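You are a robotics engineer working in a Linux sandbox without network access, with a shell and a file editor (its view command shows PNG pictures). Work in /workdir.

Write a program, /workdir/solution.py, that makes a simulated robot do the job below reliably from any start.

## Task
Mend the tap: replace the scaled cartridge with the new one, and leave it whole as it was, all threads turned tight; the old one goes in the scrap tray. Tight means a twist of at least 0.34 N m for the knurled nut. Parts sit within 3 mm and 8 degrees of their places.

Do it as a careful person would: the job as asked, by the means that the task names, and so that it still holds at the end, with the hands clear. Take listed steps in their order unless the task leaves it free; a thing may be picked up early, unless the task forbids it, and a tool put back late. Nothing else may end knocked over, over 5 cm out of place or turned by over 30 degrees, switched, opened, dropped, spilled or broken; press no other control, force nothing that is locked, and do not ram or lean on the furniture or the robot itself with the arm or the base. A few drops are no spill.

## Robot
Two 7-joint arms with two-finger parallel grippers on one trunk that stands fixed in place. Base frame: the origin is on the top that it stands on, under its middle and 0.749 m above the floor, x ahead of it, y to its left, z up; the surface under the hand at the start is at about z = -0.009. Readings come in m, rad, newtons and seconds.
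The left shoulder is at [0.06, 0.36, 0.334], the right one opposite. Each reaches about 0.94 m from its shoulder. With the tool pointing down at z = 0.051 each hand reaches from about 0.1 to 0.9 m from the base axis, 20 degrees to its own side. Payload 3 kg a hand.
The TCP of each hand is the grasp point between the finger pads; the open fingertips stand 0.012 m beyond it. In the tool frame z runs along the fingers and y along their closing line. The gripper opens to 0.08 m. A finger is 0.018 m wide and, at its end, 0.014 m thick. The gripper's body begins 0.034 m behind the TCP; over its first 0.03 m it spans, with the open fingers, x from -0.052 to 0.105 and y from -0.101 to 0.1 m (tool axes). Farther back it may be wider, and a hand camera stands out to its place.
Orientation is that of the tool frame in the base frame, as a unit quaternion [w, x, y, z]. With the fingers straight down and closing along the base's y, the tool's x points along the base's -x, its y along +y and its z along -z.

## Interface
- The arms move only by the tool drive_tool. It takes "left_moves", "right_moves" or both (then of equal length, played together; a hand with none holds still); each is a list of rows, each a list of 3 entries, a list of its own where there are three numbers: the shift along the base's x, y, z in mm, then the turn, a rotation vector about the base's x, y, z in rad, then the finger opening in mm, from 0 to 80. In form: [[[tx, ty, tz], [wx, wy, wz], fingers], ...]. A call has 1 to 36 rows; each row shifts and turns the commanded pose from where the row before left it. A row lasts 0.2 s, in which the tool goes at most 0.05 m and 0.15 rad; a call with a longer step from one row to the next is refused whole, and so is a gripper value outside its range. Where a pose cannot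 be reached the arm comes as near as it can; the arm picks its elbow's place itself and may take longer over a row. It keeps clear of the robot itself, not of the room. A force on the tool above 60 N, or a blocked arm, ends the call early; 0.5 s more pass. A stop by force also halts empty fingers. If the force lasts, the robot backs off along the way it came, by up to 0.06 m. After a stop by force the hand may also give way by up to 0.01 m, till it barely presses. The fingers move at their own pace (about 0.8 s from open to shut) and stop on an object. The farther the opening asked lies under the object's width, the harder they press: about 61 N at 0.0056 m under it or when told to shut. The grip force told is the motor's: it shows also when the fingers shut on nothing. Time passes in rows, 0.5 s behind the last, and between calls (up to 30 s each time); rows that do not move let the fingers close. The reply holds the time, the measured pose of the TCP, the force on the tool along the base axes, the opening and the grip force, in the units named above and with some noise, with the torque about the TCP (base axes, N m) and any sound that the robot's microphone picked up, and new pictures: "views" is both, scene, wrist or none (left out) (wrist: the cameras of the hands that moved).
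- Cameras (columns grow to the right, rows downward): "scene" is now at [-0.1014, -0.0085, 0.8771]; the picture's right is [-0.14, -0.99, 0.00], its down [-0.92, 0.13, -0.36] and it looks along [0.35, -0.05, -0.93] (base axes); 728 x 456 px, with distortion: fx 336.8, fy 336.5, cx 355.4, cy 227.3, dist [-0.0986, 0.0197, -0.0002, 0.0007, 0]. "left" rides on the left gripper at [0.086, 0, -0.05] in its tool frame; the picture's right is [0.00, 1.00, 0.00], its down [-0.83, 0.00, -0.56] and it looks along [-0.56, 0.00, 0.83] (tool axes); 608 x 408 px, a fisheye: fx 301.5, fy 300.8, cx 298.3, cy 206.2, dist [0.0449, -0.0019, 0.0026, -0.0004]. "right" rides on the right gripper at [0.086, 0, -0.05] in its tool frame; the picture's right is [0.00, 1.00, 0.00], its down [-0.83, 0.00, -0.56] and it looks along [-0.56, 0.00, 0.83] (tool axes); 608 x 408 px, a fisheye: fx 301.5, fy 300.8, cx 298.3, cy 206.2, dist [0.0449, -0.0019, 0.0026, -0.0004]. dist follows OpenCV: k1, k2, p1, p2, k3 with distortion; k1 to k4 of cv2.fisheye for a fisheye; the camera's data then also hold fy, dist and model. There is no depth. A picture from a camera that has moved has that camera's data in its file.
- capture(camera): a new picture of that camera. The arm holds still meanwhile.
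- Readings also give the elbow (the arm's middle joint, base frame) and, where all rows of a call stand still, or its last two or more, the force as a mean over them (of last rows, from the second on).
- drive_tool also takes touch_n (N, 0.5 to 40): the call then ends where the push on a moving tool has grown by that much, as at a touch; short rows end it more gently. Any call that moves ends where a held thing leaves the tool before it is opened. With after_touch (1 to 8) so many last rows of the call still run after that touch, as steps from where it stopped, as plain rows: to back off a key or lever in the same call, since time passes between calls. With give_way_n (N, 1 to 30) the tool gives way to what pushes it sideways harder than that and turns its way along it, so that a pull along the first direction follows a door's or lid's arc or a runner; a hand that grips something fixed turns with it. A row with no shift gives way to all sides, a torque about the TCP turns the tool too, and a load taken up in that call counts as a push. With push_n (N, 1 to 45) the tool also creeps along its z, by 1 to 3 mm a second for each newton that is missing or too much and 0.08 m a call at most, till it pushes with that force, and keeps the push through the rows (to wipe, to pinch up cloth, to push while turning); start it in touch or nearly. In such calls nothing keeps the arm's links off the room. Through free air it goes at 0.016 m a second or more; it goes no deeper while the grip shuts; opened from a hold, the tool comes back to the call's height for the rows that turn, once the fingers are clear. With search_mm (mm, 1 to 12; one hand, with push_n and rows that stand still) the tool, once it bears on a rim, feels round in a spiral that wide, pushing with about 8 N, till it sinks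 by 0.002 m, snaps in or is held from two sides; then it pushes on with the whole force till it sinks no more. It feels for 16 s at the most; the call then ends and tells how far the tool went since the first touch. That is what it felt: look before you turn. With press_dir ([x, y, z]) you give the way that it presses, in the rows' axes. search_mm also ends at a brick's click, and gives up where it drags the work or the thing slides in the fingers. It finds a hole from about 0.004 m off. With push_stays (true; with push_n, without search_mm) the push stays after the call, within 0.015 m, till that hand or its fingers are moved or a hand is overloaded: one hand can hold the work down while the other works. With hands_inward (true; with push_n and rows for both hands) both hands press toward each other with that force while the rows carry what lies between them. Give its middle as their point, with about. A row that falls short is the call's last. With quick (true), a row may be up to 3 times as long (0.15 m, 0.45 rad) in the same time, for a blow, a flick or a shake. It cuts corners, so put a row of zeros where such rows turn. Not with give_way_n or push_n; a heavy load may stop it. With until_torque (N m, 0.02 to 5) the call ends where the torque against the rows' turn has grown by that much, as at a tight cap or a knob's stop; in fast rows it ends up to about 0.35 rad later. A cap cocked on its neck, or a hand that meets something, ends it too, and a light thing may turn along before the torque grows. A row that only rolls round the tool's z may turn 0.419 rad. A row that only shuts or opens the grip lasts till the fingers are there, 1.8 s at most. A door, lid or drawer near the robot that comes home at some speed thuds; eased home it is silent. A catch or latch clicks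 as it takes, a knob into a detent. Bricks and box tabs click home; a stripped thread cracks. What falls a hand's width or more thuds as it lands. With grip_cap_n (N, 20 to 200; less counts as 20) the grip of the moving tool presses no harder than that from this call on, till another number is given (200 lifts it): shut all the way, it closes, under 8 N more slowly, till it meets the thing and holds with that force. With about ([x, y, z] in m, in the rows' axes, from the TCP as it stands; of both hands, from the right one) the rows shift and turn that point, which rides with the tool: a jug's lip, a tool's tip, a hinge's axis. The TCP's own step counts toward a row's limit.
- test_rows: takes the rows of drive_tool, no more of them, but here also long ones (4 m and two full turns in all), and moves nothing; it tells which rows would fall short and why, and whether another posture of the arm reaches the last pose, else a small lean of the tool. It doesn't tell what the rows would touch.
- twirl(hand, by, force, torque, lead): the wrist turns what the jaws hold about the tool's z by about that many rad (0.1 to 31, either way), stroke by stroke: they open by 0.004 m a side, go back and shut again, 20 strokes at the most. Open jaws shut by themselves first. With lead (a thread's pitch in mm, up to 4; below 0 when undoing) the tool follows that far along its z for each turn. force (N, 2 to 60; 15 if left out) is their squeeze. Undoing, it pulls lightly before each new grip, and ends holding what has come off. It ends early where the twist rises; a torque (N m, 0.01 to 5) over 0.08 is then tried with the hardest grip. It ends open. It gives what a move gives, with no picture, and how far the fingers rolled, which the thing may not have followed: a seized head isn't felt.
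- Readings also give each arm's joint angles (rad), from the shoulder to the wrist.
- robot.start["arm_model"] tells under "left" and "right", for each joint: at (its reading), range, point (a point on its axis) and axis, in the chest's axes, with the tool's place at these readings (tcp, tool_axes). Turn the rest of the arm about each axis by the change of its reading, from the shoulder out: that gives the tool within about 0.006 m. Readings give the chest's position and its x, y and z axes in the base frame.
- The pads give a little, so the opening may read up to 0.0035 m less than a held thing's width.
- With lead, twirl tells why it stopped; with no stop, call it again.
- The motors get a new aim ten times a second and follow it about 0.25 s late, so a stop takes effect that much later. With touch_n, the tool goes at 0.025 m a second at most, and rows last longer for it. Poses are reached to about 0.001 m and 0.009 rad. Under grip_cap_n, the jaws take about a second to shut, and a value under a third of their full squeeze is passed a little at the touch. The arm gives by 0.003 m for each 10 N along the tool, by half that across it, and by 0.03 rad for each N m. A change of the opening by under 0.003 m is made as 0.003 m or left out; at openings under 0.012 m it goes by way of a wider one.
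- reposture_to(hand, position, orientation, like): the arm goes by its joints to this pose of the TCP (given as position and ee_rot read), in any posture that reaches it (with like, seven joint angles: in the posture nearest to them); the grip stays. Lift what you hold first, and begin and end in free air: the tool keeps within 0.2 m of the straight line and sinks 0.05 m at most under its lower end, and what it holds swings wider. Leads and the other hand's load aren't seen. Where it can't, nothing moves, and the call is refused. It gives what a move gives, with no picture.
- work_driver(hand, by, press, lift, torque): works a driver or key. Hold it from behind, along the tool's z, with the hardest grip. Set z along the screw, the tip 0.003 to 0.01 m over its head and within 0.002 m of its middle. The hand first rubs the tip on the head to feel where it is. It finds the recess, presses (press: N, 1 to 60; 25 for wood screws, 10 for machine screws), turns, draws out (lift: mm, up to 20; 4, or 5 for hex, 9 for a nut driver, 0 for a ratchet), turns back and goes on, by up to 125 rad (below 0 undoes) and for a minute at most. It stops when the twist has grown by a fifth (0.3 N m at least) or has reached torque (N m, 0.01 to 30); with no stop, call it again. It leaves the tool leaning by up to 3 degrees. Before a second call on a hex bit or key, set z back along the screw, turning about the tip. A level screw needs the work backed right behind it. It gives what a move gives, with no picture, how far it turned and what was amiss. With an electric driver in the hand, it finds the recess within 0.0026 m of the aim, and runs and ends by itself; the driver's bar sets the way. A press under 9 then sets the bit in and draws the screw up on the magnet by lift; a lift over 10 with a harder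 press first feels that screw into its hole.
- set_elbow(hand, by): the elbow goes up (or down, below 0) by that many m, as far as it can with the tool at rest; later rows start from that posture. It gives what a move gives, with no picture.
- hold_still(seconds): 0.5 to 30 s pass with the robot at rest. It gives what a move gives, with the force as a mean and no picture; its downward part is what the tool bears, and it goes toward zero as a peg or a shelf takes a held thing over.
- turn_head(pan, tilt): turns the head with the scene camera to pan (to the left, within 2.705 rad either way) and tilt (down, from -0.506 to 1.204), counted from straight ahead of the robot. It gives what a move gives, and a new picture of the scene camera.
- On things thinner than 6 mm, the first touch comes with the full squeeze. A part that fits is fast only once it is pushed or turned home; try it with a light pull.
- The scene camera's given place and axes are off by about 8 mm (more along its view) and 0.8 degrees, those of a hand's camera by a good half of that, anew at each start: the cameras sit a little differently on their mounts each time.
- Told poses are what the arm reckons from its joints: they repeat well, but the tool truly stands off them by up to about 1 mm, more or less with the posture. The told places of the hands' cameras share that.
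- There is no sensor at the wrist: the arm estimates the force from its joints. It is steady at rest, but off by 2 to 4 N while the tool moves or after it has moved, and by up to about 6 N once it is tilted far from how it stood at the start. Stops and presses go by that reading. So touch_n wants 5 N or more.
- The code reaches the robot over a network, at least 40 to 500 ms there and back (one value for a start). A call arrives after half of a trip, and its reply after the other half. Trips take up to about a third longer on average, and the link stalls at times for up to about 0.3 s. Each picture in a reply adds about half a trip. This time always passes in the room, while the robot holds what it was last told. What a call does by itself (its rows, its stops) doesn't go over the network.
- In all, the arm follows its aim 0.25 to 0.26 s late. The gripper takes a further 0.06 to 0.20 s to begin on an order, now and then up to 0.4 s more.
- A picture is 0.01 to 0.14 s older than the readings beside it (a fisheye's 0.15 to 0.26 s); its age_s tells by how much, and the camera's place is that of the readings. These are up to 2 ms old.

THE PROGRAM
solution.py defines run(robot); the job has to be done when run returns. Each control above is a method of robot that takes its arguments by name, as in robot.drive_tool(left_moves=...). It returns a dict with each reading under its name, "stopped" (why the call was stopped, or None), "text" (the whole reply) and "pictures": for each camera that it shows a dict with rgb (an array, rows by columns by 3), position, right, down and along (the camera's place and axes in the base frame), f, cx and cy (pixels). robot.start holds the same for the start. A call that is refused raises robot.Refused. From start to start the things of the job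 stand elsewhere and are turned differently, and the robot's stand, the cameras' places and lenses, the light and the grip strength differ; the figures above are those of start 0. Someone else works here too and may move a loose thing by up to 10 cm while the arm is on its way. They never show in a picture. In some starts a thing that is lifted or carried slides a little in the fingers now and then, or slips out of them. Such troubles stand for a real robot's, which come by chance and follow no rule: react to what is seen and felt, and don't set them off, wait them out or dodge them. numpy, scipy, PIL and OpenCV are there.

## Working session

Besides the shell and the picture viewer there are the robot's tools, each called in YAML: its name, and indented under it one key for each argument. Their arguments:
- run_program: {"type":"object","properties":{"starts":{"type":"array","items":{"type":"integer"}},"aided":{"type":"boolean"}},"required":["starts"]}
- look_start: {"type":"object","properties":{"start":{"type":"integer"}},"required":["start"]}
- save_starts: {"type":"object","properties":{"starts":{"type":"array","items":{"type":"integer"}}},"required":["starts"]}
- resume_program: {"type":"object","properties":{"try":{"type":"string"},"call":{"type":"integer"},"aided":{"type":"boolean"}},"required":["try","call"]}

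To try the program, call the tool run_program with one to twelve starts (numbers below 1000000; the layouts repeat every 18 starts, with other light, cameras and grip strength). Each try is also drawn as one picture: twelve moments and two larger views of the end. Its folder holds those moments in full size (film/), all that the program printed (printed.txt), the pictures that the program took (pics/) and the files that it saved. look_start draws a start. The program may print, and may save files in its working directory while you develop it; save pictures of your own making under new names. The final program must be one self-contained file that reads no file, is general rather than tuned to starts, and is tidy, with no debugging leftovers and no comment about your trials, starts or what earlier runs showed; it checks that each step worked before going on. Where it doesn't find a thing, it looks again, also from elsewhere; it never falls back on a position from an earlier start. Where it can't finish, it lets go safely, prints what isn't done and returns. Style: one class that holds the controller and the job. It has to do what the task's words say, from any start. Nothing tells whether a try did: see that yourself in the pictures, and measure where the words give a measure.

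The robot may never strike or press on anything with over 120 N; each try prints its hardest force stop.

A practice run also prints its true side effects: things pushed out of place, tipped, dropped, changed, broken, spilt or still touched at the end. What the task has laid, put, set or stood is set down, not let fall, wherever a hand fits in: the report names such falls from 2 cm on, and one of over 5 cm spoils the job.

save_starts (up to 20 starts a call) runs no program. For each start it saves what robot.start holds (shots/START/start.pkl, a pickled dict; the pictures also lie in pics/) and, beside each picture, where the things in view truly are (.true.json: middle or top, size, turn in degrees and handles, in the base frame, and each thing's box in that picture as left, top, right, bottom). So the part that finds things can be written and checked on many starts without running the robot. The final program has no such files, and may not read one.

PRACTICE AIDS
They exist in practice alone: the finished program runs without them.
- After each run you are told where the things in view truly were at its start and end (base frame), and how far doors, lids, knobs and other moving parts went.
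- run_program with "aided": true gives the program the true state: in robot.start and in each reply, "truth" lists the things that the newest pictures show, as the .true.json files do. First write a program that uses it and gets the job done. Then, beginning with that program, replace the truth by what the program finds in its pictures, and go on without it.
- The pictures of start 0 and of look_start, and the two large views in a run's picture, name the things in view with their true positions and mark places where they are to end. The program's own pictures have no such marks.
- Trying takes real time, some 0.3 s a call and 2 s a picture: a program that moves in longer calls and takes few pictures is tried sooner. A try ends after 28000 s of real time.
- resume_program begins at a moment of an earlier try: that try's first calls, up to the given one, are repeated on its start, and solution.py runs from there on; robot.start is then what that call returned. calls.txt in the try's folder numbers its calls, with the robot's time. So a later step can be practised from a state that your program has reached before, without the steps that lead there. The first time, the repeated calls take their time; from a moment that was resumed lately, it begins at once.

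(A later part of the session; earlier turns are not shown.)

```bash
cd /workdir && cat src/c_see.py; cat dev/wrap.py; cat dev/drop.py
```

```text
# ---------------------------------------------------------------- pictures

MAP_STEP = 4.0
MAP = grid(np.arange(-100, 960, MAP_STEP), np.arange(-720, 660, MAP_STEP), [0.0])[:, :, 0]
WORK_AREA = (MAP[..., 0] > 0) & (MAP[..., 0] < 680) & (np.abs(MAP[..., 1]) < 520)


def told_camera(picture):
    axes = np.stack([picture["right"], picture["down"], picture["along"]], 1)
    return pose(1000 * np.array(picture["position"]), Rotation.from_matrix(axes).as_rotvec())


def view_of(picture):
    """A picture as brightness, redness and blueness, on log scales so that shade leaves the last two alone."""
    smooth = cv2.GaussianBlur(np.asarray(picture["rgb"], np.float32), (0, 0), 0.7)
    red, green, blue = np.moveaxis(np.log(smooth + 25), -1, 0)
    usable = np.zeros(red.shape, np.float32)
    usable[4:-4, 4:-4] = 1
    if picture["model"] == "fisheye":
        rows, columns = np.indices(red.shape)
        usable *= np.hypot(columns - picture["cx"], rows - picture["cy"]) < 1.08 * picture["f"]
    return Record(lens=picture, camera=told_camera(picture), usable=usable, edge_maps=None,
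                  tones=np.dstack([(red + green + blue) / 3, red - green, blue - green]))


def project(view, points):
    """Pixels of points that are given in the camera's frame."""
    lens = view.lens
    x, y, z = np.moveaxis(points, -1, 0)
    k = lens["dist"]
    if lens["model"] == "fisheye":
        radius = np.maximum(np.hypot(x, y), 1e-9)
        angle = np.arctan2(radius, z)
        gain = angle * np.polyval([*k[::-1], 1], np.minimum(angle, 1.5) ** 2) / radius
        u, v = x * gain, y * gain
    else:
        x, y = x / np.maximum(z, 1), y / np.maximum(z, 1)
        square = x * x + y * y
        gain = np.polyval([k[4], k[1], k[0], 1], square)
        u = x * gain + 2 * k[2] * x * y + k[3] * (square + 2 * x * x)
        v = y * gain + 2 * k[3] * x * y + k[2] * (square + 2 * y * y)
    return np.stack([lens["f"] * u + lens["cx"], lens["fy"] * v + lens["cy"]], -1)


def pixels_of(view, points):
    return project(view, apply(inverse(view.camera), points))


def sample(image, pixels):
    flat = pixels.reshape(len(pixels), -1, 2).astype(np.float32)
    values = cv2.remap(image, flat, None, cv2.INTER_LINEAR, borderMode=cv2.BORDER_REPLICATE)
    return values.reshape(pixels.shape[:-1] + image.shape[2:])


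def lookup(layer, points):
    """The values that a layer of the table's map has at the points."""
    return sample(layer, (points - MAP[0, 0])[..., 1::-1] / MAP_STEP)


def silhouette(view, shape, border):
    """The pixels that a shape in the base frame covers, with a border round them."""
    mask = np.zeros(view.usable.shape, np.uint8)
    for solid in shape:
        rims = apply(solid.frame, np.linspace(*corners(solid), 9)).reshape(-1, 3)
        points = apply(inverse(view.camera), np.r_[rims, skin([solid], 40)])
        points = points[points[:, 2] > 0]
        if len(points):
            cv2.fillConvexPoly(mask, cv2.convexHull(np.clip(project(view, points), -3000, 3000).astype(np.int32)), 1)
    return cv2.dilate(mask, np.ones((2 * border + 1,) * 2, np.uint8)) > 0


def table_map(view, height):
    """The picture laid out on a level plane, with its colours told against that of the table."""
    pixels = pixels_of(view, MAP + height * UP)
    tones, seen = sample(view.tones, pixels), sample(view.usable, pixels) > 0.9
    middle = seen & WORK_AREA
    known = tones[middle if middle.any() else ...].reshape(-1, 3)
    order = np.argsort(known[:, 1] - known[:, 2])
    light, red, blue = np.moveaxis(tones - np.median(known[order[:len(order) // 2]], 0), -1, 0)
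    warmth = red - blue
    bare = seen & (np.abs(cv2.blur(warmth, (3, 3))) < 0.13) & (np.abs(light) < 0.5)
    return Record(seen=seen, bare=bare, light=light, red=red * seen, warmth=warmth * seen)


def find_table(room):
    """The part of the map that the table covers, and the pose of the wall along its far edge."""
    _, labels, stats, _ = cv2.connectedComponentsWithStats((room > 12).astype(np.uint8))
    areas = stats[1:, cv2.CC_STAT_AREA]
    if not len(areas):
        raise RuntimeError("the table is not to be seen")
    bare = np.isin(labels, 1 + np.flatnonzero(areas > 0.15 * areas.max()))
    top = cv2.fillConvexPoly(np.zeros(room.shape, np.uint8), cv2.convexHull(cv2.findNonZero(bare.astype(np.uint8))), 1)
    edges = []
    for yaw in np.radians(range(-35, 36)):
        depths = MAP[bare] @ [np.cos(yaw), np.sin(yaw), 0]
        edges.append((np.sum(depths > depths.max() - 15), pose(turn=yaw * UP) @ pose((depths.max() + 12, 0, 0))))
    return cv2.erode(top, np.ones((9, 9)), borderValue=0), best_of(edges)[1]


def best_stamp(patches, yaws):
    """Where on the table map the masks best fill their rectangles: (mask, x range, y range, weight) each."""
    size = int(max(np.hypot(np.abs(x).max(), np.abs(y).max()) for _, x, y, _ in patches) / MAP_STEP) + 1
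    offsets = MAP_STEP * grid(np.arange(-size, size + 1), np.arange(-size, size + 1), [0])[:, :, 0]
    found = []
    for yaw in yaws:
        u, v, _ = np.moveaxis(apply(pose(turn=(0, 0, -yaw)), offsets), -1, 0)
        score = 0
        for mask, x, y, weight in patches:
            kernel = ((u > x[0]) & (u < x[1]) & (v > y[0]) & (v < y[1])).astype(np.float32)
            score += weight * cv2.filter2D(mask.astype(np.float32), -1, kernel / kernel.sum(),
                                           borderType=cv2.BORDER_CONSTANT)
        found.append((score.max(), pose(MAP.reshape(-1, 3)[score.argmax()], (0, 0, yaw))))
    return best_of(found)


def find_rectangle(mask, bare, half_length, half_width):
    """The pose of a rectangle of the mask with bare table round it, or None."""
    x, y = np.array([-half_length, half_length]), np.array([-half_width, half_width])
    mask, outer = mask & WORK_AREA, [-20, 20]
    score, place = best_stamp([(mask * 1.0 - 0.6 * bare, x, y, 1), (bare * 1.0 - 0.5 * mask, x + outer, y + outer, 1)],
                              np.radians(np.arange(0, 180, 3)))
    return place if score > 0.4 else None


def find_board(table):
    return find_rectangle((table.warmth > 0.36) & (table.red < 0.44), table.bare, 75, 55)


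def find_tray(table):
    return find_rectangle(table.red > 0.44, table.bare, 63, 48)


def find_leaflet(table):
    """The middle of the leaflet's lower edge, with x toward its back, or None."""
    paper = (table.warmth > 0.11) & (table.light > -0.15)
    score, place = best_stamp([(paper, (0, 60), (-215, 215), 1), (table.bare, (-30, 0), (-215, 215), 1),
                               (table.bare, (0, 40), (215, 290), 0.2), (table.bare, (0, 40), (-290, -215), 0.2)],
                              np.radians(np.arange(-50, 51, 2)))
    return place if score > 1.5 else None


def visible_edges(view, shape, place, covers=()):
    """Points and tangents, in the shape's frame, of those edges that the camera can see."""
    points, tangents = outline(shape, apply(inverse(place), view.camera[:3, 3]))
    there = apply(place, points)
    seen = sample(view.usable, pixels_of(view, there)) > 0.9
    seen[seen] = ~hidden(placed(shape, place) + list(covers), there[seen], view.camera[:3, 3])
    return points[seen], tangents[seen]


def traced(view, points, tangents):
    """Pixels and picture normals of edge points that are given in the camera's frame."""
    pixels = project(view, points)
    along = unit(project(view, points + 0.1 * tangents) - pixels)
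    return pixels, along[:, ::-1] * [1, -1]


def edge_maps(view):
    """For twelve directions: how clearly an edge with that normal runs by each pixel."""
    if view.edge_maps is None:
        tones = view.tones * np.float32([1, 1.5, 1.5])
        du, dv = cv2.Sobel(tones, -1, 1, 0) / 4, cv2.Sobel(tones, -1, 0, 1) / 4
        uu, uv, vv = (cv2.blur((a * b).sum(-1), (3, 3)) for a, b in ((du, du), (du, dv), (dv, dv)))
        faint = 0.04 ** 2 + 2 * np.percentile(uu + vv, 30)
        view.edge_maps = np.array([
            np.maximum(((uu - vv) * np.cos(angle) + 2 * uv * np.sin(angle)) / (uu + vv + faint), 0) ** 2 * view.usable
            for angle in np.arange(12) * np.pi / 6], np.float32)
    return view.edge_maps


def edge_layers(view, place, points, tangents):
    """Pixels of edge points that are given in the frame of a pose, and the edge map that goes with each."""
    matrix = inverse(view.camera) @ place
    pixels, normals = traced(view, apply(matrix, points), tangents @ matrix[:3, :3].T)
    return pixels, np.rint(np.arctan2(normals[:, 1], normals[:, 0]) * 12 / np.pi).astype(int)


def edge_strength(view, pixels, layers):
    columns, rows = np.moveaxis(np.clip(np.rint(pixels).astype(int), 0, np.array(view.usable.shape[::-1]) - 1), -1, 0)
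    return edge_maps(view)[layers % 12, rows, columns]


def edge_hits(view, shape, place, shifts, covers):
    """How many of the shape's edge points meet an edge at each of the shifts, and how many show apart."""
    points, tangents = visible_edges(view, shape, place, covers)
    if len(points) < 20:
        return np.zeros(len(shifts)), 0
    pixels, layers = edge_layers(view, place, points, tangents)
    slopes = pixels_of(view, apply(place, points) + np.eye(3)[:, None]) - pixels
    shares = 1 / KDTree(pixels).query_ball_point(pixels, 1.2 * view.lens["f"] / apart(view.camera, place), return_length=True)
    return edge_strength(view, pixels + np.tensordot(shifts, slopes, 1), layers) @ shares, shares.sum()


def match(views, shape, places, ways, covers=()):
    """The best of the poses, each tried with shifts of up to the given vectors either way, and its score."""
    step = min(2.5 * apart(view.camera, places[0]) / view.lens["f"] for view in views)
    shares = grid(*(np.linspace(-1, 1, 2 * int(np.linalg.norm(way) / step) + 3) for way in ways))
    shifts, finds = shares.reshape(-1, len(ways)) @ np.array(ways, float), [(0.0, places[0])]
    for place in places:
        hits, counts = zip(*(edge_hits(view, shape, place, shifts, covers) for view in views))
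        scores = sum(hits) / (sum(counts) + 15)
        finds.append((scores.max(), shifted(place, shifts[scores.argmax()])))
    return best_of(finds)


def wall_merit(view, part, place, covers):
    """What the part's wall adds to the merit of a pose: streaks along its axis count for it, a wrong colour against."""
    points = skin(part.shape[:2], 6)
    there, points = apply(place, points), points * [0.85, 0.85, 1]
    seen = sample(view.usable, pixels_of(view, there)) > 0.9
    seen &= ~hidden(placed(part.shape, place) + covers, there, view.camera[:3, 3])
    if not seen.any():
        return 0
    pixels, layers = edge_layers(view, place, points[seen], UP)
    streaks = np.mean(edge_strength(view, pixels, layers) - edge_strength(view, pixels, layers + 6))
    warmth = np.median(sample(view.tones, pixels) @ [0, 1, -1])
    return 0.3 * streaks - min(abs(warmth - np.clip(warmth, *part.warmth)), 0.25)


def appraise(views, part, place, spread, covers, doubt):
    """Refines a pose of the part; gives how well edges, colour and room bear it out, and the pose."""
    place, support = fit_pose(views, part.shape, place, spread, covers)
    score, _ = match(views, part.shape, [place], [UP], covers)
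    overlaps = distance(covers, apply(place, part.skin)).min() < -4
    wall = np.mean([wall_merit(view, part, place, covers) for view in views])
    return (score + support) / 2 + wall - doubt * (1 + overlaps), place


def best_of(finds):
    return max(finds, key=lambda find: find[0])


def clutter(view, known, top, level):
    """Points over the table's top where edges of all directions crowd outside of the known shape, the plainest first."""
    eye, points = view.camera[:3, 3], MAP + (level + 22) * UP
    over_top = lookup(top, eye + (points - eye) * (eye[2] - level) / (eye[2] - level - 22))
    pixels, unknown = pixels_of(view, points), ~silhouette(view, known, 4)
    layers = (sample(cv2.blur(layer * unknown, (5, 5)) * view.usable, pixels) for layer in edge_maps(view)[::3])
    crowd = np.min([cv2.GaussianBlur(layer * over_top, (0, 0), 14 / MAP_STEP) for layer in layers], 0)
    peaks = (crowd == cv2.dilate(crowd, np.ones((11, 11)))) & (crowd > 0.012)
    return MAP[peaks][np.argsort(-crowd[peaks])]


def nearest_edges(view, pixels, normals, reach):
    """For each pixel: how far along its normal the likeliest edge lies, and how clear it is."""
    offsets = np.arange(-reach - 1.5, reach + 1.6, 0.5)
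    along = np.array([-1.5, 0, 1.5])[:, None] * (normals[:, ::-1] * [1, -1])[:, None, None]
    tones = sample(view.tones, pixels[:, None, None] + offsets[:, None, None] * normals[:, None, None] + along).mean(2)
    strength = np.linalg.norm((tones[:, 4:] - tones[:, :-4]) * [1, 1.5, 1.5], axis=-1)
    before, middle, after = strength[:, :-2], strength[:, 1:-1], strength[:, 2:]
    merit = np.sqrt(middle) * np.exp(-0.5 * (offsets[3:-3] / (0.8 * reach)) ** 2)
    merit *= (middle >= before) & (middle > after)
    best = np.arange(len(pixels)), merit.argmax(1)
    a, b, c = before[best], middle[best], after[best]
    fine = np.clip(0.25 * (c - a) / np.maximum(2 * b - a - c, 1e-9), -0.25, 0.25)
    return offsets[3:-3][best[1]] + fine, (merit[best] > 0) * b ** 2 / (b ** 2 + 0.07 ** 2)


def fit_edges(edges, spread, reaches):
    """Finds the parameters that lay model edges on those of the pictures.

    edges(parameters) gives (view, points, tangents, placing) entries, where
    placing(parameters) is the matrix from the points' frame to the camera's.
    spread tells how far from 0 each parameter is likely to be. Also gives the
    share of the points that found an edge.
    """
    spread = np.asarray(spread, float)
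    x, support = np.zeros(len(spread)), []
    for reach in reaches:
        entries = [entry for entry in edges(x * spread) if len(entry[1])]
        for _ in range(3):
            normal, pull, support = np.eye(len(x)), -x, [0] * 10
            for view, points, tangents, placing in entries:
                matrix = placing(x * spread)
                pixels, normals = traced(view, apply(matrix, points), tangents @ matrix[:3, :3].T)
                miss, clear = nearest_edges(view, pixels, normals, reach)
                nudged = np.array([apply(placing((x + step) * spread), points) for step in 1e-3 * np.eye(len(x))])
                slopes = ((project(view, nudged) - pixels) * normals).sum(-1) / 1e-3
                weights = clear / (1 + (miss / (0.35 * reach)) ** 2)
                normal = normal + (slopes * weights) @ slopes.T
                pull = pull + (slopes * weights) @ miss
                support.extend(clear * (np.abs(miss) < 1))
            x = x + np.linalg.solve(normal, pull)
    return x * spread, np.mean(support)


def fit_pose(views, shape, start, spread, covers=(), frame=None, reaches=(4, 2.5, 2)):
    """Refines a pose by shifts along and turns about the axes of frame; gives it with its support."""
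    frame = pose(start[:3, 3]) if frame is None else frame

    def place(x):
        return frame @ pose(x[:3], x[3:]) @ inverse(frame) @ start

    def edges(x):
        return [(view, *visible_edges(view, shape, place(x), covers),
                 lambda x, view=view: inverse(view.camera) @ place(x)) for view in views]

    change, support = fit_edges(edges, spread, reaches)
    return place(change), support


def find_mount(view, opening):
    """The hand camera's mount, roughly: where it must sit to show the dark finger pads as it does."""
    shifts = grid(*[np.arange(-18, 18.1, 1.2)] * 3).reshape(-1, 1, 3)

    def brightness(*patches):
        points = np.concatenate([grid(*patch).reshape(-1, 3) for patch in patches]) + [0, opening / 2, 0]
        points = np.r_[points, points * [1, -1, 1]]
        return sample(view.tones[..., 0], project(view, apply(inverse(CAMERA_MOUNT), points - shifts)))

    pads = brightness(([9], [2, 7.5], [-3, 2, 8]), ([-8, 0], [2, 5], [-4.5]), ([-4], [0.5], [-2, 4]))
    around = brightness(([9], [10.5, 12], [-2, 2, 7]), ([9], [2, 7], [11]), ([-10], [2, 5], [-6.5]), ([-7], [-2], [-2, 4]))
    contrast = np.minimum(around - pads.mean(1, keepdims=True), 0.5).mean(1) - pads.std(1)
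    return shifted(CAMERA_MOUNT, shifts[contrast.argmax(), 0])


def calibrate(sightings, mount, site, scale, reaches):
    """Finds the hand camera's mount and the tap's place and size together.

    sightings pairs each view with the shape, in the tap's frame, that it shows.
    """
    def mounted(x):
        return mount @ pose(x[:3], x[3:6])

    def sited(x):
        return site @ pose(x[6:9], (0, 0, x[9]))

    def edges(x):
        entries = []
        for view, shape in sightings:
            view.camera = view.tool @ mounted(x)
            entries.append((view, *pad_edges(view.opening), lambda x: inverse(mounted(x))))
            entries.append((view, *visible_edges(view, scaled(shape, scale), sited(x)),
                            lambda x, view=view: inverse(view.tool @ mounted(x)) @ sited(x)
                            @ np.diag([1 + x[10]] * 3 + [1])))
        return entries

    change, support = fit_edges(edges, [2, 2, 2, 0.008, 0.008, 0.008, 5, 5, 5, 0.03, 0.03], reaches)
    return mounted(change), sited(change), scale * (1 + change[10]), support




# ================= development logging (not part of the final program)
import pickle as _pk, time as _tm, traceback as _tb, sys as _sys
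np.set_printoptions(precision=2, suppress=True, linewidth=200)
_S = Record(n=0, job=None, truth={}, fits=[], hook=None, said=set())
_print, _log = print, open('log.txt', 'w')
def print(*a):
    _print(*a, file=_log); _log.flush()
    line = ' '.join(map(str, a))[:110]
    if str(a[0]).startswith(('Trouble', 'Not done', 'cpu', 'The nut')) and line not in _S.said and not (a[0] == 'Not done:' and 'nd' in _S.said): _print(line); _S.said |= {line, 'nd' if a[0] == 'Not done:' else ''}
def _p6(T): return np.r_[T[:3, 3], np.degrees([yaw_of(T), lean_of(T)])].round(1).tolist()
class _Spy:
    def __init__(s, r): s._r = r; s.start = r.start; s.Refused = r.Refused
    def __getattr__(s, name):
        f = getattr(s._r, name)
        def call(**kw):
            r = f(**kw)
            who = '>'.join(x.name for x in _tb.extract_stack() if hasattr(TapMender, x.name) and x.name not in ('work', 'drive', 'bring', 'manage'))
            extra = [l[:150] for l in r['text'].split('\n') if l and not l.startswith(('left_', 'right_', 'chest', 'head', 'clock', 'truth', 'left joints', 'right joints', 'stops so far', 'picture', 'right:', 'scene:'))]
            extra = [e.split('; the commanded')[0].replace('(right hand)', '') for e in extra]
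            if name == 'test_rows':
                if 'every row' not in r['text']: print('   test', who, extra)
            elif 'right_position' in r:
                w, x, y, z = r['right_ee_rot']; T = pose(1000 * np.array(r['right_position']), Rotation.from_quat([x, y, z, w]).as_rotvec())
                print('%6.1f %s %s h%.1f l%.1f F%s Tz%.2f w%.1f %s' % (r['clock'], who, T[:3, 3].round(1).tolist(), np.degrees(heading_of(T)), 180 - np.degrees(lean_of(T)), r['right_force'], r['right_wrist_torque'][2], 1000 * r['right_gripper_width'], (extra or '') if 'travel' not in who and 'straighten' not in who else (r['right_joint angles'], extra)))
            for e in extra:
                if name != 'test_rows' and ('leant' in e or 'limit' in e or 'thud' in e or 'blocked' in e): print('Trouble* %.0f' % r['clock'], who[-30:], e)
            if r.get('truth'): _S.truth = {t['name']: t for t in r['truth'] if isinstance(t, dict)}
            _sys.stdout.flush()
            return r
        return call
_view_of, _fit_pose, _match, _calibrate, _look = view_of, fit_pose, match, calibrate, TapMender.look
def view_of(p):
    v = _view_of(p); v.n = _S.n; _S.n += 1
    if p['model'] != 'fisheye': _dump(v)
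    return v
def _dump(v):
    j = _S.job
    st = {k: getattr(j, k) for k in ('mount', 'site', 'scale', 'tray', 'leaflet', 'grip', 'room', 'top', 'wall', 'attempt')}
    st['parts'] = [(p.pose, p.where) for p in j.parts]
    who = [x.name for x in _tb.extract_stack() if hasattr(TapMender, x.name)]
    _pk.dump(dict(pic=v.lens, tool=getattr(v, 'tool', None), opening=getattr(v, 'opening', None), state=st, truth=_S.truth, who=who, part=getattr(_S, 'part', None)), open('v%03d.pkl' % v.n, 'wb'))
def _look2(s): v = _look(s); _dump(v); return v
TapMender.look = _look2
_NAMES = {'lever': 'tap lever', 'stop ring': 'scald stop ring', 'old cartridge': 'scaled cartridge'}
def _name(shape): return next((p.name for p in _S.job.parts if p.shape is shape), '?')
def match(views, shape, *a, **k):
    r = _match(views, shape, *a, **k); print('   match v%d %s %.2f %s' % (views[-1].n, _name(shape), r[0], _p6(r[1]))); return r
def _spy(name):
    f = getattr(TapMender, name)
    def g(s, part, views, *a):
        r = f(s, part, views, *a); t = _S.truth.get(_NAMES.get(part.name, part.name))
        print('   SEE %s v%s %s %.2f %s l%.0f' % (name[7:], [v.n for v in views], part.name, r[0], apply(r[1], part.middle).round(1).tolist(), np.degrees(lean_of(r[1]))), ('TRUE', t['centre'], t['tilt']) if t else ''); return r
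    setattr(TapMender, name, g)
_spy('fit_on_tap'); _spy('fit_on_ground')
def fit_pose(views, shape, start, spread, covers=(), **k):
    r = _fit_pose(views, shape, start, spread, covers, **k); n = _name(shape); t = _S.truth.get(_NAMES.get(n, n))
    print('   fit v%d %s %.2f %s' % (views[-1].n, n, r[1], _p6(r[0])), ('TRUE', t['centre'], t['foot_top_z'][0], t['yaw'], t['tilt']) if t else '')
    return r
def calibrate(*a):
    r = _calibrate(*a); d = inverse(CAMERA_MOUNT) @ r[0]
    print('   CAL mount', r[0][:3, 3] - CAMERA_MOUNT[:3, 3], np.degrees(turn_between(pose(), d)), 'site', np.r_[r[1][:3, 3], np.degrees(yaw_of(r[1]))], 'scale %.4f support %.2f' % r[2:]); return r
_cg, _bring = TapMender.check_grip, TapMender.bring
def _cg2(s, v):
    a = s.grip.in_hand; r = _cg(s, v); b = s.grip.in_hand
    print('   GRIP %s moved %s turned %s' % (s.held.name, (b @ inverse(a))[:3, 3], np.degrees(turn_between(a, b)))); return r
TapMender.check_grip = _cg2
_sf = TapMender.set_fingers
def _sf2(s, o, **k):
    _sf(s, o, **k)
    if k: print('   grip force', s.reading['right_gripper_force'])
    if k and _tb.extract_stack()[-2].name == 'pick' and s.reading.get('truth') is not None or k and _tb.extract_stack()[-2].name == 'pick' and _S.truth: s.look()
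TapMender.set_fingers = _sf2
def _bring2(s, part, goal): _S.part = part.name; return _bring(s, part, goal)
TapMender.bring = _bring2
def run(robot):
    t = _tm.process_time(); _S.job = TapMender(_Spy(robot))
    (_S.hook or TapMender.work)(_S.job)
    print('cpu %.0f s, pictures %d' % (_tm.process_time() - t, _S.n))

# ---- practice hook: lets parts fall on their way, to exercise the recovery
DROP = {('lever', 0): .25, ('dome cover', 0): .25, ('stop ring', 0): .15, ('knurled nut', 0): .25, ('old cartridge', 0): .4, ('new cartridge', 1): .5, ('knurled nut', 1): .4, ('stop ring', 1): .3, ('dome cover', 1): .5, ('lever', 1): .7}
TRIES = 8
def hook(j):
    rng = np.random.default_rng(int(1e4 * j.reading['pictures']['scene']['f']) % 10**6); done = set(); drive = TapMender.drive
    def drive2(s, rows, **o):
        who = [x.name for x in _tb.extract_stack()]
        key = s.held and (s.held.name, int('insert' in who))
        if s.held and who[-3:-1] == ['carry_over', 'travel'] and key not in done:
            done.add(key)
            if rng.random() < DROP.get(key, 0):
                k = int(rng.integers(0, min(len(rows), 33))); w = s.width() + 14
                print('DROP', key, k, 'of', len(rows))
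                s.reading = s.robot.drive_tool(right_moves=rows[:k] + [[a, b, w] for a, b, _ in (rows[k:k + 2] + screw_rows(0, 0, 0))])
                return drive(s, screw_rows(0, 0, 0))
        return drive(s, rows, **o)
    TapMender.drive = drive2
    look = TapMender.look; limit = [0]; manage = TapMender.manage
    def look2(s):
        if _S.n > limit[0]: raise StopIteration_()
        return look(s)
    class StopIteration_(Exception): pass
    def manage2(s, name, step): limit[0] = _S.n + 70; return manage(s, name, step)
    TapMender.look, TapMender.manage = look2, manage2
    try: j.work()
    except StopIteration_: print('Not done: gave up', _S.part)
_S.hook = hook
```

```bash
cd /workdir && ./mk && cp -r src /tmp/src_044
```

```text
1574 build/plain.py
```

run_program:
  starts: [60,61,62,63,64,65,66,67,68,69,70,71]
  aided: true

```text
start 60: the program ran to its end; ended at 905 s after 462 calls; force stops 0; side effects: none; picture: runs/044_start60/film.png
truly, at the start (base frame, m): new cartridge middle [0.105, 0.221, 0.037], turned -12.0 degrees; tap lever middle [0.247, 0.014, 0.154], turned -85.0 degrees; dome cover middle [0.244, 0.048, 0.113], turned -85.0 degrees; scrap top [0.359, -0.157, 0.003], turned -101.0 degrees; mixer tap leaflet middle [0.531, -0.01, 0.138], turned -84.0 degrees
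truly, at the end (base frame, m): tap lever middle [0.246, 0.014, 0.154], turned -84.0 degrees; dome cover middle [0.244, 0.048, 0.113], turned -85.0 degrees; scaled cartridge middle [0.356, -0.157, 0.041], turned -120.0 degrees; scrap top [0.359, -0.156, 0.003], turned -101.0 degrees; mixer tap leaflet middle [0.531, -0.01, 0.138], turned -84.0 degrees; scrap tray middle [0.359, -0.156, 0.013], turned -101.0 degrees
Trouble: the new cartridge needs another grip
The nut bears 1.26 N m
cpu 102 s, pictures 66

start 61: the program ran to its end; ended at 755 s after 333 calls; force stops 0; side effects: none; picture: runs/044_start61/film.png
truly, at the start (base frame, m): new cartridge middle [0.324, 0.289, 0.03], turned -94.0 degrees; tap lever middle [0.254, 0.043, 0.153], turned -92.0 degrees; dome cover middle [0.255, 0.078, 0.111], turned -92.0 degrees; scrap top [0.167, -0.11, -0.006], turned -122.0 degrees; mixer tap leaflet middle [0.529, 0.001, 0.124], turned -82.0 degrees
truly, at the end (base frame, m): new cartridge middle [0.256, 0.078, 0.116], turned -94.0 degrees; tap lever middle [0.253, 0.043, 0.153], turned -94.0 degrees; dome cover middle [0.255, 0.078, 0.111], turned -92.0 degrees; scaled cartridge middle [0.164, -0.107, 0.034], turned -80.0 degrees; scrap top [0.168, -0.11, -0.006], turned -122.0 degrees; mixer tap leaflet middle [0.529, 0.001, 0.124], turned -82.0 degrees; scrap tray middle [0.168, -0.11, 0.003], turned -122.0 degrees
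Trouble: the dome cover slipped out of the fingers
The nut bears 1.05 N m
cpu 51 s, pictures 62

start 62: the program ran to its end; ended at 721 s after 316 calls; force stops 0; side effects: none; picture: runs/044_start62/film.png
truly, at the start (base frame, m): new cartridge middle [0.112, 0.085, 0.037], turned 61.0 degrees; tap lever middle [0.236, -0.027, 0.161], turned -105.0 degrees; dome cover middle [0.245, 0.008, 0.118], turned -105.0 degrees; scrap top [0.087, -0.159, 0.0], turned -76.0 degrees; mixer tap leaflet middle [0.495, -0.163, 0.122], turned -109.0 degrees
truly, at the end (base frame, m): tap lever middle [0.236, -0.028, 0.161], turned -103.0 degrees; dome cover middle [0.245, 0.008, 0.118], turned -105.0 degrees; scaled cartridge middle [0.087, -0.157, 0.041], turned -80.0 degrees; scrap top [0.087, -0.159, 0.0], turned -76.0 degrees; mixer tap leaflet middle [0.495, -0.163, 0.122], turned -109.0 degrees; scrap tray middle [0.087, -0.159, 0.01], turned -76.0 degrees
The nut bears 1.09 N m
cpu 48 s, pictures 60

start 63: the program ran to its end; ended at 696 s after 312 calls; force stops 0; side effects: none; picture: runs/044_start63/film.png
truly, at the start (base frame, m): new cartridge middle [0.27, 0.258, 0.035], turned 139.0 degrees; tap lever middle [0.253, 0.091, 0.155], turned -87.0 degrees; dome cover middle [0.252, 0.126, 0.114], turned -87.0 degrees; scrap top [0.233, -0.179, -0.001], turned -102.0 degrees; mixer tap leaflet middle [0.475, 0.131, 0.133], turned -94.0 degrees
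truly, at the end (base frame, m): new cartridge middle [0.251, 0.126, 0.119], turned 93.0 degrees; tap lever middle [0.253, 0.091, 0.155], turned -87.0 degrees; dome cover middle [0.252, 0.126, 0.114], turned -87.0 degrees; scaled cartridge middle [0.229, -0.176, 0.039], turned -20.0 degrees; scrap top [0.233, -0.179, -0.001], turned -102.0 degrees; mixer tap leaflet middle [0.475, 0.131, 0.133], turned -94.0 degrees
The nut bears 1.10 N m
cpu 50 s, pictures 59

start 64: the program ran to its end; ended at 776 s after 319 calls; force stops 0; side effects: none; picture: runs/044_start64/film.png
truly, at the start (base frame, m): new cartridge middle [0.28, 0.182, 0.036], turned 8.0 degrees; tap lever middle [0.269, 0.036, 0.158], turned -80.0 degrees; dome cover middle [0.263, 0.071, 0.116], turned -80.0 degrees; scrap top [0.25, -0.212, 0.0], turned -51.0 degrees; mixer tap leaflet middle [0.616, -0.024, 0.132], turned -64.0 degrees
truly, at the end (base frame, m): new cartridge middle [0.263, 0.071, 0.122], turned -79.0 degrees; tap lever middle [0.269, 0.036, 0.158], turned -79.0 degrees; dome cover middle [0.263, 0.071, 0.116], turned -80.0 degrees; scaled cartridge middle [0.252, -0.213, 0.04], turned -100.0 degrees; scrap top [0.25, -0.212, 0.0], turned -51.0 degrees; scrap tray middle [0.25, -0.212, 0.009], turned -51.0 degrees; mixer tap leaflet middle [0.616, -0.024, 0.132], turned -64.0 degrees
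Trouble: things stand otherwise than thought where the old cartridge was to go
The nut bears 1.15 N m
cpu 52 s, pictures 60

start 65: the program ran to its end; ended at 892 s after 408 calls; force stops 0; side effects: none; picture: runs/044_start65/film.png
truly, at the start (base frame, m): new cartridge middle [0.318, 0.234, 0.036], turned 9.0 degrees; tap lever middle [0.232, 0.086, 0.155], turned -86.0 degrees; dome cover middle [0.23, 0.12, 0.114], turned -86.0 degrees; scrap top [0.209, -0.193, 0.001], turned -105.0 degrees; mixer tap leaflet middle [0.492, 0.173, 0.131], turned -86.0 degrees
truly, at the end (base frame, m): new cartridge middle [0.23, 0.12, 0.119], turned 94.0 degrees; tap lever middle [0.232, 0.086, 0.155], turned -86.0 degrees; dome cover middle [0.23, 0.12, 0.114], turned -93.0 degrees; scaled cartridge middle [0.202, -0.186, 0.04], turned -100.0 degrees; scrap top [0.209, -0.193, 0.001], turned -105.0 degrees; mixer tap leaflet middle [0.492, 0.173, 0.131], turned -86.0 degrees
Trouble: the knurled nut slipped out of the fingers
Trouble: the knurled nut does not stand on the table
The nut bears 0.97 N m
cpu 68 s, pictures 78

start 66: the program ran to its end; ended at 638 s after 321 calls; force stops 0; side effects: none; picture: runs/044_start66/film.png
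truly, at the start (base frame, m): new cartridge middle [0.196, 0.177, 0.034], turned 42.0 degrees; tap lever middle [0.265, -0.001, 0.155], turned -91.0 degrees; dome cover middle [0.265, 0.034, 0.113], turned -91.0 degrees; scrap top [0.295, -0.147, -0.001], turned -68.0 degrees; mixer tap leaflet middle [0.557, -0.111, 0.122], turned -70.0 degrees
truly, at the end (base frame, m): new cartridge middle [0.265, 0.034, 0.119], turned 89.0 degrees; tap lever middle [0.264, -0.001, 0.155], turned -91.0 degrees; dome cover middle [0.265, 0.034, 0.113], turned -92.0 degrees; scaled cartridge middle [0.292, -0.142, 0.038], turned -100.0 degrees; scrap top [0.295, -0.147, -0.001], turned -68.0 degrees; scrap tray middle [0.295, -0.147, 0.008], turned -68.0 degrees; mixer tap leaflet middle [0.557, -0.111, 0.122], turned -70.0 degrees
Trouble: the fingers missed the stop ring
The nut bears 1.21 N m
cpu 48 s, pictures 61

start 67: the program ran to its end; ended at 674 s after 323 calls; force stops 0; side effects: none; picture: runs/044_start67/film.png
truly, at the start (base frame, m): new cartridge middle [0.353, -0.048, 0.035], turned 175.0 degrees; tap lever middle [0.249, -0.023, 0.155], turned -94.0 degrees; dome cover middle [0.251, 0.012, 0.114], turned -94.0 degrees; scrap top [0.272, -0.143, -0.001], turned -97.0 degrees; mixer tap leaflet middle [0.511, 0.027, 0.123], turned -102.0 degrees; scrap tray middle [0.272, -0.143, 0.009], turned -97.0 degrees
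truly, at the end (base frame, m): new cartridge middle [0.251, 0.012, 0.119], turned -94.0 degrees; tap lever middle [0.249, -0.023, 0.155], turned -94.0 degrees; dome cover middle [0.251, 0.012, 0.114], turned -95.0 degrees; scaled cartridge middle [0.273, -0.147, 0.039], turned -100.0 degrees; scrap top [0.272, -0.143, -0.001], turned -97.0 degrees; mixer tap leaflet middle [0.511, 0.027, 0.123], turned -102.0 degrees; scrap tray middle [0.272, -0.143, 0.009], turned -97.0 degrees
Trouble* 280 set_down>carry_over>travel heard: thud
Trouble: the knurled nut slipped out of the fingers
The nut bears 1.06 N m
cpu 52 s, pictures 64

start 68: the program ran to its end; ended at 814 s after 318 calls; force stops 2, the hardest at 60 N; side effects: none; picture: runs/044_start68/film.png
truly, at the start (base frame, m): new cartridge middle [0.441, 0.164, 0.042], turned -113.0 degrees; tap lever middle [0.264, 0.039, 0.172], turned -100.0 degrees; dome cover middle [0.271, 0.076, 0.127], turned -100.0 degrees; scrap top [0.298, -0.189, 0.003], turned -65.0 degrees; mixer tap leaflet middle [0.595, -0.047, 0.141], turned -106.0 degrees; scrap tray middle [0.298, -0.189, 0.013], turned -65.0 degrees
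truly, at the end (base frame, m): new cartridge middle [0.271, 0.076, 0.133], turned -101.0 degrees; tap lever middle [0.263, 0.039, 0.172], turned -101.0 degrees; dome cover middle [0.271, 0.076, 0.127], turned -101.0 degrees; scaled cartridge middle [0.298, -0.185, 0.046], turned -120.0 degrees; scrap top [0.298, -0.189, 0.003], turned -65.0 degrees; mixer tap leaflet middle [0.595, -0.047, 0.141], turned -106.0 degrees; scrap tray middle [0.298, -0.189, 0.013], turned -65.0 degrees
Trouble* 142 set_down>leave>rock_loose stopped in row 9 : the force on the tool passed its limit at 60 N (the 
Trouble* 145 _down>leave>let_go>set_fingers stopped in row 1 : the force on the tool passed its limit at 60 N 
The nut bears 1.04 N m
cpu 48 s, pictures 62

start 69: the program ran to its end; ended at 734 s after 334 calls; force stops 0; side effects: none; picture: runs/044_start69/film.png
truly, at the start (base frame, m): new cartridge middle [0.277, 0.119, 0.04], turned -94.0 degrees; tap lever middle [0.244, -0.03, 0.163], turned -96.0 degrees; dome cover middle [0.247, 0.006, 0.121], turned -96.0 degrees; scrap top [0.249, -0.196, 0.003], turned -69.0 degrees; mixer tap leaflet middle [0.483, -0.078, 0.132], turned -99.0 degrees; scrap tray middle [0.249, -0.196, 0.012], turned -69.0 degrees
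truly, at the end (base frame, m): tap lever middle [0.245, -0.03, 0.163], turned -93.0 degrees; dome cover middle [0.247, 0.006, 0.121], turned -96.0 degrees; scaled cartridge middle [0.248, -0.197, 0.043], turned -120.0 degrees; scrap top [0.249, -0.196, 0.003], turned -69.0 degrees; mixer tap leaflet middle [0.483, -0.078, 0.132], turned -99.0 degrees; scrap tray middle [0.249, -0.196, 0.012], turned -69.0 degrees
Trouble: the dome cover slipped out of the fingers
Trouble: the fingers missed the stop ring
The nut bears 1.03 N m
cpu 55 s, pictures 63

start 70: the program ran to its end; ended at 679 s after 385 calls; force stops 0; side effects: none; picture: runs/044_start70/film.png
truly, at the start (base frame, m): new cartridge middle [0.216, 0.104, 0.036], turned -27.0 degrees; tap lever middle [0.244, -0.064, 0.163], turned -100.0 degrees; dome cover middle [0.251, -0.027, 0.119], turned -100.0 degrees; scrap top [0.258, -0.282, -0.002], turned -131.0 degrees; mixer tap leaflet middle [0.56, -0.182, 0.125], turned -108.0 degrees; scrap tray middle [0.258, -0.282, 0.007], turned -131.0 degrees
truly, at the end (base frame, m): tap lever middle [0.245, -0.063, 0.163], turned -99.0 degrees; dome cover middle [0.251, -0.027, 0.119], turned -101.0 degrees; scaled cartridge middle [0.269, -0.291, 0.04], turned 180.0 degrees; scrap top [0.258, -0.282, -0.002], turned -131.0 degrees; scrap tray middle [0.258, -0.282, 0.007], turned -131.0 degrees; mixer tap leaflet middle [0.56, -0.182, 0.125], turned -108.0 degrees
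Trouble: the old cartridge has turned too far in the fingers
The nut bears 1.32 N m
cpu 68 s, pictures 60

start 71: the program ran to its end; ended at 906 s after 458 calls; force stops 0; side effects: none; picture: runs/044_start71/film.png
truly, at the start (base frame, m): new cartridge middle [0.321, -0.13, 0.038], turned -159.0 degrees; tap lever middle [0.23, -0.067, 0.158], turned -99.0 degrees; dome cover middle [0.236, -0.033, 0.117], turned -99.0 degrees; scrap top [0.093, -0.15, 0.003], turned -95.0 degrees; mixer tap leaflet middle [0.519, -0.075, 0.13], turned -88.0 degrees
truly, at the end (base frame, m): new cartridge middle [0.236, -0.033, 0.122], turned -99.0 degrees; tap lever middle [0.231, -0.067, 0.158], turned -99.0 degrees; dome cover middle [0.236, -0.033, 0.117], turned -88.0 degrees; scaled cartridge middle [0.093, -0.131, 0.042], turned -80.0 degrees; scrap top [0.093, -0.15, 0.003], turned -95.0 degrees; mixer tap leaflet middle [0.519, -0.075, 0.13], turned -88.0 degrees; scrap tray middle [0.093, -0.15, 0.013], turned -95.0 degrees
Trouble* 112 set_down>carry_over>travel heard: thud
Trouble: the dome cover slipped out of the fingers
Trouble: the old cartridge has turned too far in the fingers
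Trouble* 483 insert>carry_over>travel heard: thud
Trouble: the new cartridge slipped out of the fingers
The nut bears 1.08 N m
cpu 98 s, pictures 67
```

```bash
cd /workdir && cat dev/ctx.sh; dev/ctx.sh 044_start66 "fingers missed" 14 12 | cut -c1-220; echo; dev/ctx.sh 044_start69 "fingers missed" 14 12 | cut -c1-220
```

```text
#!/bin/bash
# ctx.sh run pattern before after
grep -v '   match\|   test\|   fit' /workdir/runs/$1/log.txt | grep -m${5:-1} -B$3 -A$4 "$2" | sed 's/the force on the tool changed by as much as was asked/touch/; s/(\[[^]]*\], \[\])//; s/pick>approach>/p>a>/' | cut -c1-200
 126.8 measure_open_tap>views_of_tap>travel [266.3, 34.4, 193.0] h-166.4 l0.1 F[-0.4, -0.7, -1.2] Tz-0.15 w80.0 
 127.6 measure_open_tap>views_of_tap>look [266.2, 34.4, 193.1] h-166.7 l0.1 F[-0.4, -0.7, -1.2] Tz-0.15 w80.0 
   CAL mount [ 0.14 -0.92  6.85] [ 0.57 -0.11  0.36] site [265.15  34.06  -5.92 -91.02] scale 1.0311 support 0.66
Done: measure the open tap
 133.5 approach>go_above>travel [264.9, 34.2, 195.7] h88.5 l0.2 F[1.4, -0.5, 2.1] Tz-0.15 w56.8 
 134.2 approach>look [265.0, 34.2, 195.8] h88.7 l0.1 F[1.5, -0.5, 1.9] Tz-0.16 w56.8 
   SEE tap v[18] stop ring 0.65 [265.3, 34.2, 124.6] l0 ('TRUE', [0.265, 0.034, 0.125], 0)
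 135.2 pick>move [264.8, 33.8, 188.1] h89.4 l0.1 F[-1.1, 0.0, 0.2] Tz-0.15 w56.8 
 139.6 pick>lower>move [264.5, 33.8, 132.5] h88.9 l0.1 F[0.4, -0.2, 0.5] Tz-0.13 w56.8 
 141.2 pick>set_fingers [265.3, 33.8, 132.6] h88.8 l0.1 F[1.2, -0.8, 1.1] Tz-0.12 w46.4 
   grip force 17.8
 141.9 pick>look [265.3, 33.8, 132.6] h88.8 l0.1 F[0.9, -0.8, 1.0] Tz-0.12 w46.4 
 143.1 pick>set_fingers [265.3, 33.8, 132.5] h88.8 l0.1 F[0.8, -0.8, 1.0] Tz-0.14 w58.3 
 144.9 pick>rise>move [264.3, 33.4, 194.9] h88.8 l0.2 F[0.1, -0.9, -1.1] Tz-0.05 w58.3 
Trouble: the fingers missed the stop ring
 147.2 approach>go_above>travel [265.6, 34.6, 195.5] h139.1 l0.4 F[-1.0, 0.3, 0.1] Tz-0.09 w58.3 
 148.0 approach>look [265.6, 34.6, 195.6] h138.9 l0.4 F[-0.9, 0.4, 0.1] Tz-0.09 w58.3 
   SEE tap v[20] stop ring 0.68 [264.7, 34.2, 124.5] l1 ('TRUE', [0.265, 0.034, 0.125], 0)
 151.2 pick>move [265.0, 33.9, 187.8] h138.9 l0.2 F[-1.1, -1.1, -0.2] Tz-0.01 w58.3 
 155.4 pick>lower>move [265.5, 34.0, 133.3] h138.9 l0.2 F[2.3, -0.3, 0.9] Tz0.00 w58.3 
 157.1 pick>set_fingers [265.5, 33.9, 133.2] h138.9 l0.2 F[2.0, -0.5, 1.0] Tz0.01 w33.6 
   grip force 32.8
 157.9 pick>look [265.5, 33.9, 133.2] h138.9 l0.2 F[2.0, -0.5, 1.0] Tz0.00 w33.6 
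 159.5 pick>take>rise>move [265.4, 34.2, 149.8] h138.9 l0.2 F[-0.5, -0.8, -1.4] Tz-0.22 w33.6 
 160.8 lift_clear>rise>move [264.8, 33.6, 187.6] h138.9 l0.2 F[-0.6, 0.4, -0.8] Tz-0.08 w33.6 
 165.4 set_down>carry_over>travel [364.9, 256.8, 65.3] h140.3 l0.3 F[-0.3, 1.4, 0.9] Tz-0.13 w33.6 
 166.2 set_down>carry_over>look [364.7, 256.6, 65.3] h140.3 l0.1 F[-0.3, 1.3, 0.8] Tz-0.13 w33.6 

   CAL mount [ 1.77 -2.16 -4.85] [-0.23  0.1  -0.08] site [247.55   5.82  -1.98 -95.36] scale 1.0586 support 0.65
Done: measure the open tap
 156.3 straighten_arm>travel [247.0, 5.2, 378.7] h107.7 l0.3 F[-0.4, 1.1, 0.1] Tz-0.20 w78.7 
 158.4 straighten_arm>align_arm [247.1, 5.1, 378.2] h107.8 l0.7 F[-0.9, 1.8, 1.5] Tz0.19 w78.7 
 161.5 approach>go_above>travel [247.8, 5.9, 203.1] h94.5 l0.6 F[-1.2, 0.7, 0.2] Tz-0.18 w58.8 
 162.3 approach>look [247.8, 5.8, 203.6] h94.5 l0.6 F[-1.1, 0.5, 0.1] Tz-0.16 w58.8 
   SEE tap v[20] stop ring 0.68 [247.3, 6.2, 131.9] l1 ('TRUE', [0.247, 0.006, 0.133], 0)
 163.4 pick>move [247.8, 6.1, 195.4] h94.5 l0.1 F[-1.1, 1.7, 1.9] Tz0.07 w58.8 
 167.8 pick>lower>move [247.8, 5.6, 139.9] h94.5 l0.1 F[-0.6, 0.6, 1.8] Tz0.07 w58.8 
 169.4 pick>set_fingers [247.3, 5.4, 139.7] h94.8 l0.2 F[-1.0, 0.6, 1.5] Tz-0.04 w49.1 
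   grip force 19.2
 170.2 pick>look [247.3, 5.4, 139.7] h94.8 l0.1 F[-0.7, 0.7, 1.6] Tz-0.05 w49.1 
 171.2 pick>set_fingers [247.2, 5.5, 139.6] h94.8 l0.5 F[-0.3, 0.9, 1.6] Tz0.04 w59.2 
 173.0 pick>rise>move [247.1, 6.2, 201.6] h94.8 l0.5 F[-0.6, 0.7, 0.0] Tz-0.15 w59.2 
Trouble: the fingers missed the stop ring
 175.4 approach>go_above>travel [247.7, 5.3, 203.1] h145.0 l0.1 F[-0.5, 0.8, -0.5] Tz0.01 w59.2 
 176.2 approach>look [247.8, 5.3, 203.1] h144.7 l0.1 F[-0.3, 0.8, -0.5] Tz0.02 w59.2 
   SEE tap v[22] stop ring 0.69 [246.9, 5.9, 131.9] l1 ('TRUE', [0.247, 0.006, 0.133], 0)
 179.2 pick>move [247.7, 5.4, 195.1] h144.7 l0.5 F[-0.9, 1.3, 0.4] Tz-0.08 w59.2 
 183.4 pick>lower>move [247.8, 5.4, 141.0] h144.7 l0.2 F[-0.2, 1.0, 1.4] Tz0.10 w59.2 
 185.4 pick>set_fingers [247.8, 5.5, 140.9] h144.7 l0.2 F[-0.2, 1.1, 1.4] Tz0.06 w33.8 
   grip force 30.4
 186.2 pick>look [247.8, 5.4, 140.9] h144.7 l0.2 F[-0.2, 1.0, 1.5] Tz0.07 w33.8 
 187.8 pick>take>rise>move [247.7, 5.2, 157.1] h144.7 l0.2 F[-0.1, 1.8, -0.5] Tz-0.12 w33.8 
 189.2 lift_clear>rise>move [247.9, 5.6, 197.7] h144.7 l0.2 F[-0.3, 1.5, 0.6] Tz-0.18 w33.8 
 198.2 set_down>carry_over>travel [522.8, -511.9, 140.5] h39.9 l0.1 F[0.9, 1.9, 1.9] Tz0.00 w33.8 
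 199.6 set_down>carry_over>travel [523.2, -511.2, 68.7] h39.9 l0.1 F[0.2, 1.6, 1.1] Tz0.03 w33.8 
```

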